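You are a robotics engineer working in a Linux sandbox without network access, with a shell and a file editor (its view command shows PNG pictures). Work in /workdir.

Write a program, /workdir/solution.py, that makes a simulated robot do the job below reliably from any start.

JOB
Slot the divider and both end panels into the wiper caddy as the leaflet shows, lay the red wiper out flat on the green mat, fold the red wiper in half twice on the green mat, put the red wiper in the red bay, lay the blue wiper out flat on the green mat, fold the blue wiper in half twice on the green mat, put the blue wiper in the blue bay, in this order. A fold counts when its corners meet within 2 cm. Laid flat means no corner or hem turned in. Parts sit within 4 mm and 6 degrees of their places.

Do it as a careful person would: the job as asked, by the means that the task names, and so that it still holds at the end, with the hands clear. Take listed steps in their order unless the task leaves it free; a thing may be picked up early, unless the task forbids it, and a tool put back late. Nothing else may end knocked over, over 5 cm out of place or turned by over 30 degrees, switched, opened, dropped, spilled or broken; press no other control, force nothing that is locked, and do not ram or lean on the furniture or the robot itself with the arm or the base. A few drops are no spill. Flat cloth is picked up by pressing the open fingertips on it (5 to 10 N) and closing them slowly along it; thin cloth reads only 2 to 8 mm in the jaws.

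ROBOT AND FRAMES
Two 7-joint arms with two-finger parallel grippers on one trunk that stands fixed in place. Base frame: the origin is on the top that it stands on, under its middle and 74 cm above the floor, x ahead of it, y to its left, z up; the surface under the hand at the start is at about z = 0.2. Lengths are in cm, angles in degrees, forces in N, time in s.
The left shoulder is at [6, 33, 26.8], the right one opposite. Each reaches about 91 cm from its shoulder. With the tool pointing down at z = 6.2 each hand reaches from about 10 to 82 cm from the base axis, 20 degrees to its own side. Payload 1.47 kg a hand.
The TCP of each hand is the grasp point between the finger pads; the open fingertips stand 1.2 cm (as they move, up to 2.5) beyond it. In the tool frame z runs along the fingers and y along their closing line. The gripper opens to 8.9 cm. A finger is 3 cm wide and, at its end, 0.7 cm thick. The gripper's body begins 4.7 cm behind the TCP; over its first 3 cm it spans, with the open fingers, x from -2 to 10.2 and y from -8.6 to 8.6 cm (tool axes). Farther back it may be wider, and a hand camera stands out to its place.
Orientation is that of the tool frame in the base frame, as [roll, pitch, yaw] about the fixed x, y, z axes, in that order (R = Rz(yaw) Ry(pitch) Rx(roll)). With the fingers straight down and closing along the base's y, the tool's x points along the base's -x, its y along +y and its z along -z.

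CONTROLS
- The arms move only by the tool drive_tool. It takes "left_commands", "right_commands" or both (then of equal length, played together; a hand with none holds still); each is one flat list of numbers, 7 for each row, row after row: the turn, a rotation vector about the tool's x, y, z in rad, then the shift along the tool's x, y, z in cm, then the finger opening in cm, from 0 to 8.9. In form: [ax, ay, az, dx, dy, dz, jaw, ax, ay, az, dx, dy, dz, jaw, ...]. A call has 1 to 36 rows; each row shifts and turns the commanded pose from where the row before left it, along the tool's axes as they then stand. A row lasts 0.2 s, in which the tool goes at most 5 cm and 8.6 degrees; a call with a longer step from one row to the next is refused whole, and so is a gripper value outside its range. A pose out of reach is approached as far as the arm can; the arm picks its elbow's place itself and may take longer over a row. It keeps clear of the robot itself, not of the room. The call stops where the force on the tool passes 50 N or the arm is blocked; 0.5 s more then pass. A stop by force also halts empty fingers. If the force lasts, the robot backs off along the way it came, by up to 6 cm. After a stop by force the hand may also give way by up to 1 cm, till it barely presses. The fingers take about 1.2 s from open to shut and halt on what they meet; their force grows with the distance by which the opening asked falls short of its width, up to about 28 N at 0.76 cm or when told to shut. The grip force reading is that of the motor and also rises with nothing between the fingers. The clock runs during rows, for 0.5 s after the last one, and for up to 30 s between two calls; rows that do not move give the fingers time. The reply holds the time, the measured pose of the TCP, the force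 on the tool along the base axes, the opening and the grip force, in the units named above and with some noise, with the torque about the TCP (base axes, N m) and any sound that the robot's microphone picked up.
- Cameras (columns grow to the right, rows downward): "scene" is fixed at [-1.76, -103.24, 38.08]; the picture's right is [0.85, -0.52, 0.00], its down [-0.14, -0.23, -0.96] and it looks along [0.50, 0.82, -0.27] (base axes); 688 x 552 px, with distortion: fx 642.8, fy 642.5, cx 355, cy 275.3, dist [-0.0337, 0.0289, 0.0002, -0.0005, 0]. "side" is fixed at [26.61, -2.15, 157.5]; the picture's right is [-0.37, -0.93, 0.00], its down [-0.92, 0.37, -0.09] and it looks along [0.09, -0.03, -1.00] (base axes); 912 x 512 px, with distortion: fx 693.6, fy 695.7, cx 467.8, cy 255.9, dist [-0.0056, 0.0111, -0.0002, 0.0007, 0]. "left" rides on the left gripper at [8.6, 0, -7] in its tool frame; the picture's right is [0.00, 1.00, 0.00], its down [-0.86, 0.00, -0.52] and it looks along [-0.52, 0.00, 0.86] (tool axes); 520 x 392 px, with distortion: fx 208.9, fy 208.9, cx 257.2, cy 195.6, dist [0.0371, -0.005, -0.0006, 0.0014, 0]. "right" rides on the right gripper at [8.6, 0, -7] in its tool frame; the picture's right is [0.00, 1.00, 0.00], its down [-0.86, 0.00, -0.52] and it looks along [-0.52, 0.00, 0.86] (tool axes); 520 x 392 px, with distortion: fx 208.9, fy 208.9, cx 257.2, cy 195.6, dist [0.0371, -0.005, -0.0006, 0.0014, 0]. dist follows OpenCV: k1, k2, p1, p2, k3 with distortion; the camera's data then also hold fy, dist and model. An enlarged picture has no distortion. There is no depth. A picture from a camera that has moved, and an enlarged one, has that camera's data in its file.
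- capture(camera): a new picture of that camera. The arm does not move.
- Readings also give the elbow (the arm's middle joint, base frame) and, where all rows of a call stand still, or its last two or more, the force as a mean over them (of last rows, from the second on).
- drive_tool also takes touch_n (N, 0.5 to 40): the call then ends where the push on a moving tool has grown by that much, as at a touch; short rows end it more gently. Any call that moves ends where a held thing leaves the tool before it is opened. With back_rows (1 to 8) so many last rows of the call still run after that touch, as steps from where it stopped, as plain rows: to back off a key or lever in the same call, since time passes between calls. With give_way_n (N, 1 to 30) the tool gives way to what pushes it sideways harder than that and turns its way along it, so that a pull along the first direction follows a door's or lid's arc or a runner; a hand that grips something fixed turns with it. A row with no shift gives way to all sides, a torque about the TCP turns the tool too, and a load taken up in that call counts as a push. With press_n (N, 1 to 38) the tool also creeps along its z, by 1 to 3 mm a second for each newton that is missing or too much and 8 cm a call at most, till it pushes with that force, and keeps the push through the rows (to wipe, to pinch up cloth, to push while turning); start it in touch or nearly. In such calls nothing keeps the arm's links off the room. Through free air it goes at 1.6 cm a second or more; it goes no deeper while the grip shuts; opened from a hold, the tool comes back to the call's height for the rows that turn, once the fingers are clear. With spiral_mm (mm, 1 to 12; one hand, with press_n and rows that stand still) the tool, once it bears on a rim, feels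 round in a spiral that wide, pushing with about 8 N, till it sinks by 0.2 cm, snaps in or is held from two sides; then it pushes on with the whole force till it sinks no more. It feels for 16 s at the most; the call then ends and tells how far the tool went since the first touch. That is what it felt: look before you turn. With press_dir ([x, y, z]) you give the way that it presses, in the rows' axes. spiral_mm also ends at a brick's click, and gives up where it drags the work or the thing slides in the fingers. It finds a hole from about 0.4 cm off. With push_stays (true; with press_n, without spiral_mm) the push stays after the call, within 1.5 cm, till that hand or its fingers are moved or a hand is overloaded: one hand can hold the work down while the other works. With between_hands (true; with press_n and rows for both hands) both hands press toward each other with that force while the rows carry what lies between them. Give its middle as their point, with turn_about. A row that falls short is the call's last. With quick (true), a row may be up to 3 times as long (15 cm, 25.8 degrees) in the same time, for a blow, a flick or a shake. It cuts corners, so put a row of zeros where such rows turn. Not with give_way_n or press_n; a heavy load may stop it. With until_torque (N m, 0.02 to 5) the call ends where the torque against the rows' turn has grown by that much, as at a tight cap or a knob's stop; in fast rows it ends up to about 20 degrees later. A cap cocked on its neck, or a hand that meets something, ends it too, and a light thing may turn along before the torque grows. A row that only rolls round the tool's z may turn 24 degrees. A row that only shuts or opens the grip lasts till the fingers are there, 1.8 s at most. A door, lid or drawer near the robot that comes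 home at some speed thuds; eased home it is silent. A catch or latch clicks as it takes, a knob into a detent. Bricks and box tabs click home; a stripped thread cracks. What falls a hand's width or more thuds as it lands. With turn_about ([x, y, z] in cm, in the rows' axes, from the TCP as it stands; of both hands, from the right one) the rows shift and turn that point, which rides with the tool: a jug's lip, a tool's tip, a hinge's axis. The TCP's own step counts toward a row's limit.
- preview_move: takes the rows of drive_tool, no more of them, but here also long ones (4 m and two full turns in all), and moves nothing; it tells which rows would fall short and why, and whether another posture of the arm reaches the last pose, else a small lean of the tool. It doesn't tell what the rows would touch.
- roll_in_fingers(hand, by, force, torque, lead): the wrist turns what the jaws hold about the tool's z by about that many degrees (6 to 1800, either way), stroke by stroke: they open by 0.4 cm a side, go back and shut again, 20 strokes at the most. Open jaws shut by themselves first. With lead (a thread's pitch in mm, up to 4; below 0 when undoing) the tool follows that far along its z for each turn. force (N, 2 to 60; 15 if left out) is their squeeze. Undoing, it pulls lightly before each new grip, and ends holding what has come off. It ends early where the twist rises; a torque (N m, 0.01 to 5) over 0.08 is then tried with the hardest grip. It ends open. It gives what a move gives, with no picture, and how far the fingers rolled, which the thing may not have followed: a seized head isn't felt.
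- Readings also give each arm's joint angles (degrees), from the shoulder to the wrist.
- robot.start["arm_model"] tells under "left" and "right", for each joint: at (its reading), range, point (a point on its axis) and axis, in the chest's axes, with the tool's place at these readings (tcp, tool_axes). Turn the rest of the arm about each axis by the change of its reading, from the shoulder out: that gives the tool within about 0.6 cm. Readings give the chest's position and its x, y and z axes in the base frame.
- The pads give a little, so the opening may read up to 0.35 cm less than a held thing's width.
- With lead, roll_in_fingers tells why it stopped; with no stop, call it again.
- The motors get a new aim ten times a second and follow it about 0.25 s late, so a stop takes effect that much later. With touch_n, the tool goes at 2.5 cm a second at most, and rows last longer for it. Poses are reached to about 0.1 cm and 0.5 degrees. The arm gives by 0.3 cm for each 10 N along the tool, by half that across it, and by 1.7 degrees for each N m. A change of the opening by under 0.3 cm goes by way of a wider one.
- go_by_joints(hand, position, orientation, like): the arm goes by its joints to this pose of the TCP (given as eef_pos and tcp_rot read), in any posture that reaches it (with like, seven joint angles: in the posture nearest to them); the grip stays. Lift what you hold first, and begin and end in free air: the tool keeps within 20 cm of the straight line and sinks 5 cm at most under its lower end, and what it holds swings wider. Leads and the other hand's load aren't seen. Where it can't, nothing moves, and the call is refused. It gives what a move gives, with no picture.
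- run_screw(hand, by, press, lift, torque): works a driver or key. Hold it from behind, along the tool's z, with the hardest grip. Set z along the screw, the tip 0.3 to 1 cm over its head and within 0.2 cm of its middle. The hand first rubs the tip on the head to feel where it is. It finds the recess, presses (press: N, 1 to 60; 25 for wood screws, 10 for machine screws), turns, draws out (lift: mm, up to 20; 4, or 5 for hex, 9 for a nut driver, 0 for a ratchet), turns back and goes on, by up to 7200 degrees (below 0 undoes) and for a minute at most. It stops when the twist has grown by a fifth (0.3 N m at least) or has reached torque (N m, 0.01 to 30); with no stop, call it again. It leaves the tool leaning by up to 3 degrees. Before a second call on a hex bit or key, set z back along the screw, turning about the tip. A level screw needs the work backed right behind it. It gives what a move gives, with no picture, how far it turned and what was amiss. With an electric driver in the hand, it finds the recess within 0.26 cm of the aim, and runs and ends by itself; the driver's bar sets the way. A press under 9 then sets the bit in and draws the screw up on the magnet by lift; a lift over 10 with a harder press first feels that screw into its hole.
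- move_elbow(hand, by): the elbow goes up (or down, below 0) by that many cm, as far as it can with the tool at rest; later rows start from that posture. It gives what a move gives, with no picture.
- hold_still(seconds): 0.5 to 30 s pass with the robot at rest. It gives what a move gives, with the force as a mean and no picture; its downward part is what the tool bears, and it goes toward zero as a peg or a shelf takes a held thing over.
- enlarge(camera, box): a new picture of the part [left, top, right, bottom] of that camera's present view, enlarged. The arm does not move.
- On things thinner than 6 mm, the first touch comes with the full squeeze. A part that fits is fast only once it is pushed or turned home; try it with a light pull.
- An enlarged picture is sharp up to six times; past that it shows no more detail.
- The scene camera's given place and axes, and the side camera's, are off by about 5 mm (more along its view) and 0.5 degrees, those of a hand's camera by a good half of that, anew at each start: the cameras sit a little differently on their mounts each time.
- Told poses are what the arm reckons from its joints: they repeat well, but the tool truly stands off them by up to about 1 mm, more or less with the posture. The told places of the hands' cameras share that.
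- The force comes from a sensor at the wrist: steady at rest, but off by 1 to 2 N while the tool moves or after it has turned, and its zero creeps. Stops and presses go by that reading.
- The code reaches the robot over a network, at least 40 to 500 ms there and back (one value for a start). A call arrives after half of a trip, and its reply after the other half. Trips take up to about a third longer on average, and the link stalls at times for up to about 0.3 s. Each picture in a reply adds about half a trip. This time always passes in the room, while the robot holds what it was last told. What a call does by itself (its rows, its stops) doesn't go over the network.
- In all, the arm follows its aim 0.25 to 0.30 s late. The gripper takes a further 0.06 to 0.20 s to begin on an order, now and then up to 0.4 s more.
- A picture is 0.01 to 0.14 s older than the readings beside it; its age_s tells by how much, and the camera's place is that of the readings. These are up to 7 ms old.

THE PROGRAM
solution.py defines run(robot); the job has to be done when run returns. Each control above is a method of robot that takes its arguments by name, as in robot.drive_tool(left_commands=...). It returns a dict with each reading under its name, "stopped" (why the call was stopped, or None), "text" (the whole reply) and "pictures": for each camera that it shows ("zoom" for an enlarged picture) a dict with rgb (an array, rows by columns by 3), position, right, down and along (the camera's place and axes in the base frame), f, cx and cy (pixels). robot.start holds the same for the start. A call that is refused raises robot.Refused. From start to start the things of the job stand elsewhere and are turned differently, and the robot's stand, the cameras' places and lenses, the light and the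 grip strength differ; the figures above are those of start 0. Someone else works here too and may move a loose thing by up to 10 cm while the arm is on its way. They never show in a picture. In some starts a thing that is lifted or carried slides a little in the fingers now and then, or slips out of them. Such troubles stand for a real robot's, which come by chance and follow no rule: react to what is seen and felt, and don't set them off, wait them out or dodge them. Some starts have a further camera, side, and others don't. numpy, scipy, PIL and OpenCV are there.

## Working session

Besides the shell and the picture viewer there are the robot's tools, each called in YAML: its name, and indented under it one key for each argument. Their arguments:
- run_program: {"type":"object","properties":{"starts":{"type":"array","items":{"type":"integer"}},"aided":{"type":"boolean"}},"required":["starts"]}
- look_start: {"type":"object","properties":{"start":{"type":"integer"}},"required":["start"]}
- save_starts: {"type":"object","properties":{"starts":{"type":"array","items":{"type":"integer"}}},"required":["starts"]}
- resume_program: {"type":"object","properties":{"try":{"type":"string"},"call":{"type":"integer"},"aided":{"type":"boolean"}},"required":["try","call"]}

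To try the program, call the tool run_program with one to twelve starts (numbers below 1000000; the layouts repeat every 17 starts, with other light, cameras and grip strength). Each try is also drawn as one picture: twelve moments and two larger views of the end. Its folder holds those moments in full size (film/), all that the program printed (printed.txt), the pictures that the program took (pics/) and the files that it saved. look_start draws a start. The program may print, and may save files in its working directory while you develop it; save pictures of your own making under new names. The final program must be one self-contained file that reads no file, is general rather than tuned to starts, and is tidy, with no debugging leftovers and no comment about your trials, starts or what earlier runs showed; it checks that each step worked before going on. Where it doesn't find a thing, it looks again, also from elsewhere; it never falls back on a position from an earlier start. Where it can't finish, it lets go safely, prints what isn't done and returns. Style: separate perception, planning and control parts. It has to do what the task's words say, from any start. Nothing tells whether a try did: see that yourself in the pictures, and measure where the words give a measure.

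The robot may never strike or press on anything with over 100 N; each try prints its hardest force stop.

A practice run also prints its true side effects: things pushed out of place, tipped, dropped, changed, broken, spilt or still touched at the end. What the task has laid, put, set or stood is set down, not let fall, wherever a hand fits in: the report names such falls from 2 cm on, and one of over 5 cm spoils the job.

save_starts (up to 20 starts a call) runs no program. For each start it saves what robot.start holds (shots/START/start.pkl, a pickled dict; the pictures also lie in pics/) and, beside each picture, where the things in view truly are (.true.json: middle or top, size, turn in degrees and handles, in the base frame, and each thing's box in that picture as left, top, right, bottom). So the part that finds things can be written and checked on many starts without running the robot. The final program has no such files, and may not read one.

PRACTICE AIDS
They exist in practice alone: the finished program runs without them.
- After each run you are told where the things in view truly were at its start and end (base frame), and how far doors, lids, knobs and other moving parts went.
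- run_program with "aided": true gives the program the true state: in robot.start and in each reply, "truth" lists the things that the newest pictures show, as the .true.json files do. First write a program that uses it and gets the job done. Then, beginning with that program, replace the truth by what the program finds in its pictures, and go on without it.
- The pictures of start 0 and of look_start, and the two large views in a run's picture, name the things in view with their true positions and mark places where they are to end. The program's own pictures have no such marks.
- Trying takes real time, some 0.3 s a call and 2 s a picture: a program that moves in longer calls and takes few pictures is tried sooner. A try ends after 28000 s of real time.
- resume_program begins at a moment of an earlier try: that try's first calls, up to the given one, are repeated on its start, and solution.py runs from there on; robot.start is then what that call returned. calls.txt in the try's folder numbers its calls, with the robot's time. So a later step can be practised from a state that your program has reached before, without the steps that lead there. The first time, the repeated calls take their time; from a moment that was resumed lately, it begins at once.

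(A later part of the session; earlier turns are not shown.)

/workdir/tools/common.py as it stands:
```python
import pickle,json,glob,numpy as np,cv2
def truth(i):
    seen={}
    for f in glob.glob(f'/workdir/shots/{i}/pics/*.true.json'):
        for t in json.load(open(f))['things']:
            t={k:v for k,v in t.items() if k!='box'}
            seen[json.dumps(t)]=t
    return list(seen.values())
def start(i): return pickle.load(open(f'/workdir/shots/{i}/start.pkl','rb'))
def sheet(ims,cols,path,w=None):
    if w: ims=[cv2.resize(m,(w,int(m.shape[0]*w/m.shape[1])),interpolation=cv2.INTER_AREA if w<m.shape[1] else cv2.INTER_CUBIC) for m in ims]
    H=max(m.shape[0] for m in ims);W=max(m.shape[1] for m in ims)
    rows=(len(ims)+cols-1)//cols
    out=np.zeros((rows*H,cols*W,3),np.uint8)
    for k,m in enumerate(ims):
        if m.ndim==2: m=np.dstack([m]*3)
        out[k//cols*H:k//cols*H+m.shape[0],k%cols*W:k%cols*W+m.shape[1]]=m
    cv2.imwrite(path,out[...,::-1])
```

```bash
cd /workdir; ls runs | tail -14; cat tools/cl.sh tools/dv.py | head -70; W=170 sh tools/cl.sh 028_start5 028_start0 | head -90
```

```text
027_start7
027_start9
028_start0
028_start1
028_start12
028_start14
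028_start16
028_start2
028_start3
028_start4
028_start5
028_start6
028_start7
028_start9
# cl.sh run...: cloth part of the log, compact
for r in "$@"; do echo "== $r"; sed -n '/VARIANT/,$p' /workdir/runs/$r/log.txt | grep -vE "^\s+(File|~|\^|try|return|self|raise|r =|for |if |STATE|job|_hang|rig|grips)|unworkable|Traceback|^$|<run_path>|NONE$|> (spread|flatten|let_go)" | sed -E 's/empty_handed level/EH/; s/ whole True//; s/ sides .*//; s/see_wiper/see/; s/ yaws.*//; s/ w \[.*//' | awk '/^ +TRUE/{printf "  %s", $0; next}{printf "\n%s", substr($0,1,'${W:-210}')}' | sed -E 's/ +TRUE/ T/; s/, /,/g'; echo; done
import sys,glob,os; sys.path[:0]=['/workdir/tools','/tmp']
from common import *
import m
def load(d):
    D=pickle.load(open(d+'/data.pkl','rb'))
    for e in D: e['pic']['rgb']=cv2.imdecode(e['pic']['rgb'],1)[...,::-1].copy()
    return D
def view(e): return m.View(e['pic'],e['hand'] if e['hand'] in m.HANDS else None,e['err'])
def dirs(p): return [p] if p.startswith('/') else sorted(glob.glob(f'/workdir/runs/{p}*'),key=lambda d:(os.path.basename(d)[:3],int(d.split('start')[-1])))
def draw(e,label):
    im=e['pic']['rgb'].copy(); v=view(e); T=e['truth'] or []; T=T['things'] if isinstance(T,dict) else T
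    if e.get('outline') is not None and not os.environ.get('RAW'):
        for c in m.Outline(e['outline']).corners(): cv2.circle(im,tuple(int(a) for a in v.project(m.lift(c.point,.45))),7,(255,255,255),1)
    for t in T:
        if 'own_corners' in t and not os.environ.get('RAW'):
            for k,c in enumerate(t['own_corners']):
                p=tuple(int(a) for a in v.project(np.array(c))); cv2.circle(im,p,2,(255,255,0),-1); cv2.putText(im,str(k),(p[0]+4,p[1]),0,.45,(255,255,0),1)
    cv2.putText(im,f"{label}#{e['n']}{e['hand'][0]} {e['tag']}",(3,20),0,.7,(255,255,0),2); return im
if __name__=='__main__':
    # dv.py cols width run:selector ...   selector = tags or numbers, comma separated
    ims=[]
    for a in sys.argv[3:]:
        p,sel=a.split(':'); sel=sel.split(',')
        for d in dirs(p):
            if os.path.exists(d+'/data.pkl'): ims+=[draw(e,d.split('start')[-1][-6:]) for e in load(d) if str(e['n']) in sel or e['tag'] in sel or any('-' in s and int(s.split('-')[0])<=e['n']<=int(s.split('-')[1]) for s in sel)]
    print(len(ims)); sheet(ims,int(sys.argv[1]),'/workdir/v/a.png',int(sys.argv[2]))
== 028_start5

 179.7 VARIANT red 2.5 V2 (-7.0,23.0)
 189.5   see #20 l cover 0.185 dent 4.6 size [6.9,16.2] short 13.0 open False flat False mat False T [[29.1,24.6,0.5],[30.3,35.7,0.1],[27.5,42.6,0.1],[19.1,31.7,1.4]] open 0.2 top 7.2
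 189.5 > draw_out red
 202.7   EH False press 9.5 rows 1 :: l ok 0.40 w 4.4 lop [(-0.92,8.3,2.63)];
 220.4   see #22 l cover 0.395 dent 5.2 size [8.6,25.5] short 10.3 open False flat False mat True T [[38.1,-12.3,0.8],[37.0,1.0,0.3],[42.3,17.1,0.3],[30.2,6.1,0.3]] open 0.4 top 4.0
 220.4   plan_spread [42.0,17.2] [26.6,5.4] off 0.3 3.6 ang 87 131 hem True turn -52 lean 0.0 land 14.3 end -14.7
 225.5   TROUBLE in spread a pose was out of reach
 235.1   see #24 l cover 0.394 dent 5.3 size [8.4,25.7] short 10.4 open False flat False mat True T [[38.1,-12.3,0.8],[37.0,1.0,0.3],[42.3,17.1,0.3],[30.2,6.1,0.3]] open 0.4 top 4.0
 235.1   plan_spread [40.4,-9.5] [42.0,17.3] off 3.6 0.4 ang 94 87 hem True turn -7 lean 8 land -17.0 end 10.5
 255.8   EH False press 7.0 rows 9 :: l ok 0.23 w 4.2 lop [(0.25,8.3,2.72)]; r ok 0.44 w 4.4 lop [(0.23,6.2,2.78)];
 264.0   tauten 1.9 gap 28.8
 285.6   see #27 l cover 0.478 dent 1.1 size [23.9,14.9] short 12.6 open False flat False mat True T [[49.1,-15.6,0.3],[40.4,-4.8,1.3],[50.2,16.4,0.4],[31.8,0.6,0.3]] open 0.48 top 4.2
 285.6   plan_spread [31.8,0.7] [50.3,-16.3] off 0.1 1.3 ang 94 85 hem True turn 46 lean 0.0 land 14.3 end -14.7
 313.6   EH True press 7.0 rows 9 :: l ok 0.23 w 4.2 lop [(-1.01,6.7,2.74),(2.83,8.7,2.73),(-1.0,4.8,2.75),(1.73,8.8,2.73)]; r ok 0.40 w 4.2 lop [(-0.98,7.0,
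 320.6   tauten -0.1 gap 20.5
 339.2   see #29 l cover 0.559 dent 3.7 size [19.6,18.7] short 9.9 open False flat False mat False T [[20.5,-10.4,0.6],[29.6,-5.8,0.7],[43.3,7.4,0.3],[21.8,12.9,0.4]] open 0.57 top 4.8
 339.2   plan_spread [43.4,7.5] [20.8,13.7] off 0.1 1.3 ang 88 103 hem True turn 73 lean 8 land -17.0 end 10.5
 355.9   EH True press 7.0 rows 1 :: l ok 0.23 w 4.2 lop [(-0.46,7.2,2.74)]; r ok 0.23 w 4.2 lop [(0.22,7.3,2.8)];
 363.9   tauten 0.0 gap 19.0
 380.9   see #31 l cover 0.835 dent 2.1 size [22.7,25.9] short 3.4 open False flat False mat True T [[28.0,13.5,2.1],[27.2,-9.6,0.3],[51.0,-10.1,0.3],[47.5,14.1,0.3]] open 0.82 top 3.3
 380.9   plan_spread [27.0,15.3] [27.2,-9.6] off 2.0 0.0 ang 127 98 hem True turn 2 lean 0.0 land 14.3 end -14.7
 401.8   EH False press 9.5 rows 9 :: l ok 0.64 w 4.2 lop [(-0.92,10.0,2.74)]; r ok 0.23 w 4.2 lop [(-0.24,11.6,2.78)];
 408.6   tauten 0.5 gap 21.6
 430.8   see #33 r cover 0.805 dent 1.6 size [22.7,26.0] short 3.4 open False flat False mat False T [[17.6,12.0,0.9],[21.0,-11.5,0.4],[43.0,-11.5,0.3],[41.8,14.0,0.5]] open 0.82 top 2.1
 430.8   plan_spread [43.1,-11.8] [41.8,14.1] off 0.3 0.1 ang 84 104 hem True turn 4 lean 8 land -17.0 end 10.5
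 449.4   EH True press 9.5 rows 1 :: l ok 0.64 w 4.2 lop [(-0.06,11.9,2.72)]; r ok 0.29 w 4.2 lop [(0.35,11.9,2.81)];
 456.9   tauten 0.6 gap 24.0
 473.9   see #35 r cover 0.784 dent 1.3 size [22.1,26.6] short 3.1 open False flat False mat True T [[29.8,14.0,1.7],[27.0,-10.5,0.3],[49.3,-12.1,0.3],[50.7,13.8,1.2]] open 0.79 top 3.1
 473.9   plan_spread [29.2,15.0] [27.0,-10.5] off 1.2 0.0 ang 124 93 hem True turn -4 lean 0.0 land 14.3 end -14.7
 492.6   EH False press 7.0 rows 1 :: l ok 0.36 w 4.2 lop [(-0.45,10.0,2.71)]; r ok 0.29 w 4.2 lop [(-0.12,6.6,2.78)];
 500.2   tauten 0.2 gap 22.0
 519.1   see #37 r cover 0.816 dent 1.0 size [22.2,26.8] short 3.5 open False flat False mat False T [[19.1,12.7,1.1],[21.3,-11.5,0.4],[42.8,-11.2,0.3],[41.5,15.7,0.9]] open 0.81 top 2.7
 519.1   plan_spread [43.0,-11.2] [41.6,15.9] off 0.2 0.2 ang 95 96 hem True turn 3 lean 8 land -17.0 end 10.5
 538.1   EH False press 9.5 rows 1 :: l ok 0.23 w 4.2 lop [(-0.56,11.9,2.71)]; r ok 0.23 w 4.2 lop [(0.28,11.1,2.8)];
 545.0   tauten 0.5 gap 24.4
 562.0   see #39 l cover 0.792 dent 1.1 size [22.0,27.1] short 3.2 open False flat False mat True T [[28.9,12.7,1.1],[27.2,-12.0,0.3],[50.2,-12.1,0.7],[49.5,14.1,1.5]] open 0.78 top 3.0
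 562.0   plan_spread [27.9,13.4] [27.0,-12.4] off 1.3 0.5 ang 118 96 hem True turn -1 lean 0.0 land 14.3 end -14.7
 582.7   EH True press 7.0 rows 1 :: l ok 0.33 w 4.2 lop [(-1.67,6.0,2.75),(0.2,6.7,2.72)]; r ok 0.29 w 4.2 lop [(-0.52,7.1,2.79),(-0.34,7.0,2.79)];
 589.5   tauten 0.3 gap 22.6
 607.0   see #41 r cover 0.843 dent 2.1 size [24.6,26.1] short 2.8 open False flat False mat False T [[19.5,14.2,1.2],[15.8,-8.8,0.1],[43.0,-10.6,0.3],[41.5,16.5,0.7]] open 0.83 top 2.9
 607.0   plan_spread [43.1,-10.6] [41.6,16.5] off 0.1 0.1 ang 95 100 hem True turn 3 lean 8 land -17.0 end 10.5
 626.1   EH False press 7.0 rows 1 :: l ok 0.33 w 4.2 lop [(-0.49,8.8,2.73)]; r ok 0.29 w 4.2 lop [(-0.27,8.2,2.84)];
 632.8   tauten 0.4 gap 24.5
 650.5   see #43 l cover 0.800 dent 1.2 size [22.1,27.1] short 2.9 open False flat False mat True T [[28.4,12.5,1.1],[26.8,-12.2,0.3],[49.8,-12.5,0.5],[49.2,13.9,1.7]] open 0.79 top 2.9
 650.5   plan_spread [27.2,13.3] [26.6,-12.7] off 1.4 0.5 ang 118 94 hem True turn -1 lean 0.0 land 14.3 end -14.7
 669.0   EH True press 7.0 rows 1 :: l ok 0.33 w 4.2 lop [(-0.21,6.8,2.74)]; r ok 0.23 w 4.2 lop [(0.35,5.7,2.81)];
 675.8   tauten 0.3 gap 22.8
 685.8   TROUBLE in flatten the red wiper does not come to lie flat
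 693.3   see #45 r cover 0.803 dent 1.0 size [22.1,27.4] short 2.9 open False flat False mat False T [[20.4,12.8,1.1],[21.2,-11.5,0.3],[43.1,-11.9,0.3],[43.0,15.2,0.7]] open 0.81 top 2.2
 693.3 end; real 2388
== 028_start0

 146.8 VARIANT red 0.0 V1 (-13.0,23.0)
 152.3   see #17 l cover 0.237 dent 3.9 size [9.1,16.1] short 12.7 open False flat False mat False T [[33.6,17.7,0.1],[29.2,27.1,0.1],[24.3,36.8,0.1],[23.5,18.6,0.6]] open 0.24 top 4.9
 152.3 > draw_out red
 166.5   EH False press 9.5 rows 1 :: l ok 0.32 w 4.4 lop [(0.63,8.6,2.78)];
 184.9   see #19 l cover 0.357 dent 8.5 size [5.6,29.6] short 11.6 open False flat False mat True T [[34.8,-23.0,0.3],[34.9,-7.6,0.3],[36.5,9.1,0.6],[28.7,-0.4,0.3]] open 0.37 top 3.6
 184.9   plan_spread [36.5,9.2] [34.4,-23.7] off 0.1 0.8 ang 87 94 hem False turn -4 lean 8 land -17.3 end 8.0
 208.2   EH True press 9.5 rows 9 :: l ok 0.19 w 4.4 lop [(0.23,8.9,2.69),(-0.26,9.0,2.69),(-0.07,9.2,2.69)]; r ok 0.35 w 4.4 lop [(-1.09,8.1,2.84),(-0.68,7.5
 215.7   tauten 1.6 gap 29.7
 231.3   see #21 l cover 0.396 dent 11.3 size [4.6,32.0] short 11.9 open False flat False mat True T [[42.7,-23.7,0.4],[35.2,-11.5,1.3],[43.9,8.4,0.3],[32.8,-7.6,0.3]] open 0.4 top 3.2
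 231.3   plan_spread [43.7,8.4] [32.4,-5.9] off 0.2 1.8 ang 100 135 hem True turn -38 lean 0.0 land 14.0 end -15.0
 249.1   EH False press 9.5 rows 9 :: l ok 0.24 w 4.2 lop [(0.58,9.6,2.73)]; r ok 0.24 w 4.2 lop [(0.17,12.8,2.73)];
 255.2   tauten -0.3 gap 15.3
 272.1   see #23 r cover 0.683 dent 3.0 size [24.0,21.5] short 5.2 open False flat False mat False T [[43.6,-16.9,0.6],[41.3,5.7,0.3],[18.8,7.9,0.1],[19.0,-11.3,0.3]] open 0.69 top 3.3
 272.1   plan_spread [43.7,-17.0] [42.1,6.2] off 0.1 0.9 ang 96 118 hem True turn 6 lean 8 land -17.3 end 12.7
 293.0   EH True press 7.0 rows 1 :: l ok 0.27 w 4.2 lop [(0.81,5.6,2.73),(-0.74,7.3,2.76),(0.94,5.0,2.73),(-0.6,7.5,2.74)]; r ok 0.27 w 4.2 lop [(0.32,7.5,2
 299.7   tauten 1.0 gap 21.0
 315.7   see #25 l cover 0.869 dent 1.2 size [24.3,27.6] short 1.9 open True flat False mat True T [[51.2,-13.6,0.5],[50.6,11.6,0.3],[27.5,14.0,0.6],[27.1,-13.2,0.3]] open 0.86 top 2.9
 315.7 > slide_sheet red -5.783961605431442
 333.4   see #27 r cover 0.992 dent 0.9 size [27.2,27.2] short 0.5 open True flat True mat True T [[49.0,-14.4,0.5],[48.6,11.8,0.3],[21.9,13.0,0.5],[21.6,-14.0,0.3]] open 0.99 top 1.5
 333.4 > fold_once red
 343.3       ! stopped in row 2 (right hand): the arm was blocked; the commanded pose is now the measured one
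 344.8   TROUBLE in fold_once stopped in row 2 (right hand): the arm was blocked; the commanded pose is now the measured one
 344.8 end; real 1279
```

```bash
cd /workdir; for s in 1 2 3 4 6 7 9 12 16; do echo "== $s"; sed -n '/VARIANT/,$p' runs/028_start$s/log.txt | grep -E "VARIANT|see_wiper|plan_spread.*hem|slide_sheet|draw_out|TROUBLE|fold_" | sed -E 's/ +see_wiper #[0-9]+ . cover/ C/; s/ short / s/; s/ open.*//; s/ +plan_spread \[[^]]*\] \[[^]]*\]/ P/; s/ turn.*//; s/^ *[0-9.]+//; s/TROUBLE in/!/; s/, /,/g' | cut -c1-50 | tr '\n' ';'; echo; done
```

```text
== 1
 VARIANT red 1.5 V2 (-13.0,23.0); C 0.310 dent 5.0 size [13.6,13.5] s12.2; > draw_out red; C 0.439 dent 4.5 size [7.0,30.2] s11.6; P off 0.2 3.3 ang 87 100 hem False; C 0.421 dent 9.3 size [6.7,30.6] s11.7; P off 0.1 4.7 ang 98 117 hem True; C 0.793 dent 1.6 size [24.9,22.9] s3.7; P off 0.1 0.2 ang 91 95 hem True; C 0.861 dent 1.0 size [23.8,28.3] s2.1; > slide_sheet red -6.22935216342397; C 1.005 dent 0.5 size [27.4,27.3] s0.2; > slide_sheet red 2.7543060200700467; C 1.009 dent 0.3 size [27.6,27.5] s0.2; > fold_once red;   ! fold_once the pinch missed the cloth;    STATE['fold'] = 1; job.fold_once(colour,sheet);  File "solution.py",line 1677,in fold_once;
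== 2
 VARIANT red 2.5 V3 (-13.0,23.0); C 0.222 dent 3.9 size [10.2,14.4] s11.6; > draw_out red; C 0.423 dent 8.0 size [3.7,33.7] s12.6; P off 0.8 0.1 ang 79 96 hem True;   ! spread a pose was out of reach; C 0.418 dent 8.1 size [3.2,34.0] s13.0; > draw_out red; C 0.316 dent 2.7 size [7.3,26.0] s13.0; P off 0.6 0.9 ang 72 112 hem True; C 0.366 dent 2.0 size [11.7,23.5] s12.0; P off 5.6 0.2 ang 116 94 hem True; C 0.401 dent 2.3 size [18.2,17.6] s10.4; P off 0.2 0.3 ang 90 90 hem True; C 0.780 dent 2.9 size [21.3,25.3] s3.9; P off 0.2 0.1 ang 105 77 hem True; C 0.819 dent 1.2 size [22.7,26.8] s3.3; P off 0.5 0.2 ang 87 97 hem True; C 0.807 dent 1.2 size [22.2,28.5] s3.2; P off 0.6 1.4 ang 72 69 hem True;   ! spread a pose was out of reach; C 0.841 dent 1.5 size [23.5,25.8] s4.1; P off 2.7 0.4 ang 88 81 hem True; C 0.781 dent 1.5 size [25.3,24.2] s2.8; P off 0.2 2.6 ang 81 105 hem True; C 0.730 dent 0.9 size [22.3,25.0] s3.3; P off 2.5 0.4 ang 81 90 hem True;   ! flatten the red wiper does not come to lie fl; C 0.789 dent 1.2 size [25.1,24.9] s2.5;
== 3
 VARIANT red 0.0 V4 (-13.0,23.0); C 0.225 dent 3.3 size [11.0,13.7] s12.0; > draw_out red; C 0.399 dent 6.9 size [6.0,30.8] s11.6; P off 0.3 1.5 ang 92 101 hem True;   ! spread a pose was out of reach; C 0.397 dent 6.9 size [5.9,30.7] s11.7; P off 0.0 2.1 ang 92 94 hem False; C 0.449 dent 12.1 size [6.6,30.8] s11.3; P off 1.9 0.3 ang 131 95 hem True; C 0.687 dent 4.4 size [21.6,23.8] s7.1; P off 0.4 0.3 ang 100 100 hem True; C 0.805 dent 2.2 size [22.6,26.2] s3.2; P off 1.1 0.2 ang 95 97 hem True; C 0.895 dent 0.9 size [24.5,27.5] s1.7; > slide_sheet red 5.362283688069332; C 0.957 dent 2.3 size [27.6,26.8] s0.8; P off 0.3 0.3 ang 92 89 hem True; C 0.846 dent 1.5 size [23.5,28.1] s2.5; > slide_sheet red -6.5; C 0.996 dent 0.5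 size [27.8,27.2] s0.3; > fold_once red;   ! empty_handed stopped in row 2 (right hand): t;   ! fold_once stopped in row 2 (right hand): the ;    STATE['fold'] = 1; job.fold_once(colour,sheet);  File "solution.py",line 1677,in fold_once;
== 4
 VARIANT red 1.5 V1 (-7.0,23.0); C 0.159 dent 5.0 size [4.0,18.1] s13.0; > draw_out red; C 0.419 dent 5.8 size [6.7,29.0] s11.7; P off 8.5 0.2 ang 109 88 hem True;   ! spread a pose was out of reach; C 0.302 dent 2.9 size [13.5,15.0] s12.3; > draw_out red; C 0.295 dent 3.0 size [6.5,23.9] s12.1; P off 1.2 0.5 ang 134 87 hem True; C 0.296 dent 1.6 size [7.4,24.2] s11.4; P off 8.1 0.5 ang 100 90 hem False; C 0.548 dent 1.7 size [14.1,25.7] s7.4; P off 0.1 9.4 ang 94 92 hem True;   ! spread stopped in row 13 (left hand): the for; C 0.548 dent 1.7 size [14.0,25.7] s7.5; P off 0.1 2.7 ang 92 115 hem False; C 0.338 dent 8.4 size [3.1,32.9] s12.6; P off 1.8 0.2 ang 137 104 hem True; C 0.795 dent 1.1 size [22.2,25.8] s4.1; P off 0.6 0.2 ang 101 101 hem True; C 0.815 dent 1.3 size [22.9,27.0] s3.5; P off 0.5 0.1 ang 100 96 hem True; C 0.843 dent 0.6 size [23.2,27.6] s2.8; P off 0.4 0.0 ang 94 97 hem True; C 0.852 dent 1.2 size [23.5,27.4] s2.5; > slide_sheet red -6.5;   ! flatten the red wiper does not come to lie fl; C 0.970 dent 0.7 size [26.2,27.2] s1.5; > fold_once red;   ! fold_once stopped in row 9 (left hand): the h;    STATE['fold'] = 1; job.fold_once(colour,sheet);  File "solution.py",line 1677,in fold_once;
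== 6
 VARIANT red 0.0 V3 (-7.0,23.0); C 0.204 dent 3.1 size [7.8,16.0] s12.6; > draw_out red; C 0.440 dent 8.9 size [5.2,30.7] s11.5; P off 0.2 2.9 ang 87 117 hem True;   ! spread stopped in row 5 (right hand): the for; C 0.263 dent 2.5 size [7.3,21.2] s11.3; > draw_out red; C 0.265 dent 2.4 size [9.3,22.3] s10.1; P off 3.2 5.0 ang 135 97 hem True; C 0.338 dent 1.5 size [9.0,24.1] s11.3; > draw_out red; C 0.348 dent 10.5 size [1.2,33.6] s13.7; P off 0.6 4.2 ang 96 91 hem True;   ! spread a pose was out of reach; C 0.182 dent 4.5 size [5.8,16.9] s14.7; > draw_out red; C 0.169 dent 3.3 size [15.8,5.3] s14.2; > draw_out red; C 0.436 dent 2.8 size [21.2,13.6] s12.0; P off 2.3 0.3 ang 130 93 hem True; C 0.514 dent 2.1 size [23.7,16.7] s11.5; P off 7.6 4.0 ang 136 123 hem True; C 0.567 dent 3.8 size [21.1,21.3] s8.7; P off 0.4 0.3 ang 69 98 hem True; C 0.842 dent 1.0 size [25.1,26.0] s1.9; P off 1.3 0.8 ang 116 90 hem True;   ! spread a pose was out of reach;   ! flatten the red wiper does not come to lie fl; C 0.224 dent 1.3 size [6.0,27.4] s11.0;
== 7
 VARIANT red 1.5 V4 (-7.0,23.0); C 0.245 dent 4.1 size [10.1,15.4] s11.8; > draw_out red; C 0.319 dent 5.7 size [4.9,30.3] s12.3; P off 0.6 3.2 ang 80 42 hem False; C 0.292 dent 4.3 size [4.8,30.3] s12.1; P off 3.9 0.1 ang 101 94 hem True; C 0.456 dent 3.6 size [12.9,21.8] s9.6; P off 4.8 2.9 ang 83 136 hem True; C 0.863 dent 1.8 size [23.9,25.8] s4.3; P off 0.3 0.2 ang 86 95 hem True; C 0.862 dent 1.0 size [23.2,27.7] s2.7; > slide_sheet red -6.5; C 0.897 dent 2.4 size [26.3,25.8] s2.8; P off 0.3 0.4 ang 102 87 hem True; C 0.864 dent 1.0 size [24.2,28.1] s2.0; > slide_sheet red -5.963649702535194; C 0.977 dent 1.2 size [27.2,27.0] s0.5; > slide_sheet red -3.0; C 0.976 dent 1.4 size [27.4,26.9] s0.5; P off 0.2 0.2 ang 97 93 hem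 True; C 0.864 dent 0.6 size [23.6,27.9] s2.5; > slide_sheet red 6.5; C 0.996 dent 0.6 size [27.4,27.2] s0.3; > fold_once red; C 0.515 dent 2.2 size [13.0,27.7] s8.5; > fold_again red;   ! fold_again stopped in row 29 (left hand): the;    STATE['fold'] = 2; end = job.fold_again(colour;  File "solution.py",line 1689,in fold_again;
== 9
 VARIANT red 2.5 V1 (-13.0,23.0); C 0.182 dent 5.5 size [4.5,17.2] s13.5; > draw_out red; C 0.530 dent 8.9 size [5.2,31.8] s12.4; P off 0.2 0.5 ang 87 124 hem False;   ! tauten the wiper slipped from a hand;   ! spread the wiper slipped from a hand; C 0.223 dent 2.7 size [12.3,12.5] s11.8; > draw_out red; C 0.243 dent 4.8 size [9.4,15.3] s11.6; P off 8.0 8.8 ang 117 107 hem True;   ! spread stopped in row 2 (left hand): the arm ; C 0.240 dent 5.3 size [7.3,17.5] s12.4; > draw_out red; C 0.416 dent 5.3 size [6.3,31.4] s11.5; P off 0.3 2.9 ang 84 100 hem False; C 0.431 dent 9.3 size [4.6,32.2] s12.2; P off 0.2 0.7 ang 102 95 hem True; C 0.721 dent 1.5 size [20.4,25.9] s4.5; P off 0.9 0.2 ang 100 96 hem True; C 0.787 dent 1.3 size [22.3,26.1] s3.4; P off 0.5 0.2 ang 93 101 hem True;   ! spread stopped in row 1 (right hand): the for; C 0.721 dent 1.3 size [20.8,25.5] s4.6; P off 0.3 3.6 ang 116 113 hem True; C 0.642 dent 1.7 size [22.9,21.2] s5.3; P off 0.8 0.6 ang 89 104 hem True; C 0.768 dent 1.8 size [21.0,26.9] s4.3; P off 0.1 1.8 ang 90 115 hem True;   ! flatten the red wiper does not come to lie fl; C 0.811 dent 0.6 size [22.3,27.2] s2.8;
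== 12
 VARIANT red 0.0 V2 (-13.0,23.0); C 0.186 dent 4.2 size [6.6,15.4] s12.9; > draw_out red; C 0.331 dent 4.4 size [7.4,28.7] s12.2; P off 9.6 0.1 ang 105 85 hem True;   ! spread stopped in row 2 (left hand): the arm ; C 0.303 dent 4.1 size [7.1,28.0] s12.8; > draw_out red; C 0.315 dent 3.9 size [5.4,27.7] s12.0; P off 0.3 0.7 ang 91 75 hem True; C 0.540 dent 1.2 size [16.7,24.8] s12.3; > draw_out red; C 0.470 dent 8.8 size [8.4,27.8] s10.8; P off 0.3 0.5 ang 98 114 hem True; C 0.782 dent 1.4 size [23.1,24.1] s4.2; P off 0.2 0.2 ang 93 100 hem True; C 0.867 dent 1.1 size [23.1,27.5] s2.4; > slide_sheet red 6.5; C 0.970 dent 1.5 size [27.6,26.8] s0.6; P off 0.2 0.4 ang 87 80 hem True; C 0.867 dent 0.7 size [23.7,27.8] s2.2; > slide_sheet red -6.335261143495173; C 0.990 dent 0.5 size [27.6,27.2] s0.3; > fold_once red; C 0.570 dent 0.5 size [15.4,28.1] s6.2; > fold_again red;   ! fold_again missed;    STATE['fold'] = 2; end = job.fold_again(colour;  File "solution.py",line 1689,in fold_again;
== 16
 VARIANT red 2.5 V4 (-13.0,23.0); C 0.163 dent 1.9 size [16.1,7.0] s13.5; > draw_out red; C 0.384 dent 4.5 size [8.2,26.2] s10.9; P off 0.1 2.5 ang 86 116 hem False; C 0.453 dent 2.2 size [14.0,22.6] s12.0; P off 0.2 0.1 ang 53 96 hem True; C 0.799 dent 1.2 size [22.3,26.5] s3.0; P off 0.2 0.2 ang 89 97 hem True; C 0.792 dent 0.3 size [21.7,27.4] s3.0; P off 0.2 0.1 ang 102 96 hem True; C 0.882 dent 1.0 size [23.9,28.1] s2.1; > slide_sheet red 6.157794256367707; C 0.898 dent 1.5 size [24.6,27.8] s1.6; > slide_sheet red 5.199266087247741; C 0.955 dent 1.6 size [26.7,27.0] s0.8; P off 0.3 0.2 ang 91 93 hem True; C 0.798 dent 0.4 size [21.8,27.5] s2.9; P off 0.2 0.1 ang 101 97 hem True; C 0.863 dent 1.0 size [23.3,28.2] s2.4; > slide_sheet red 6.5; C 0.967 dent 1.6 size [27.5,26.8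] s0.5; > slide_sheet red 3.0; C 0.962 dent 1.7 size [27.5,26.7] s0.6; P off 0.4 0.3 ang 93 93 hem True;   ! flatten the red wiper does not come to lie fl; C 0.800 dent 0.5 size [22.1,27.4] s2.9;
```

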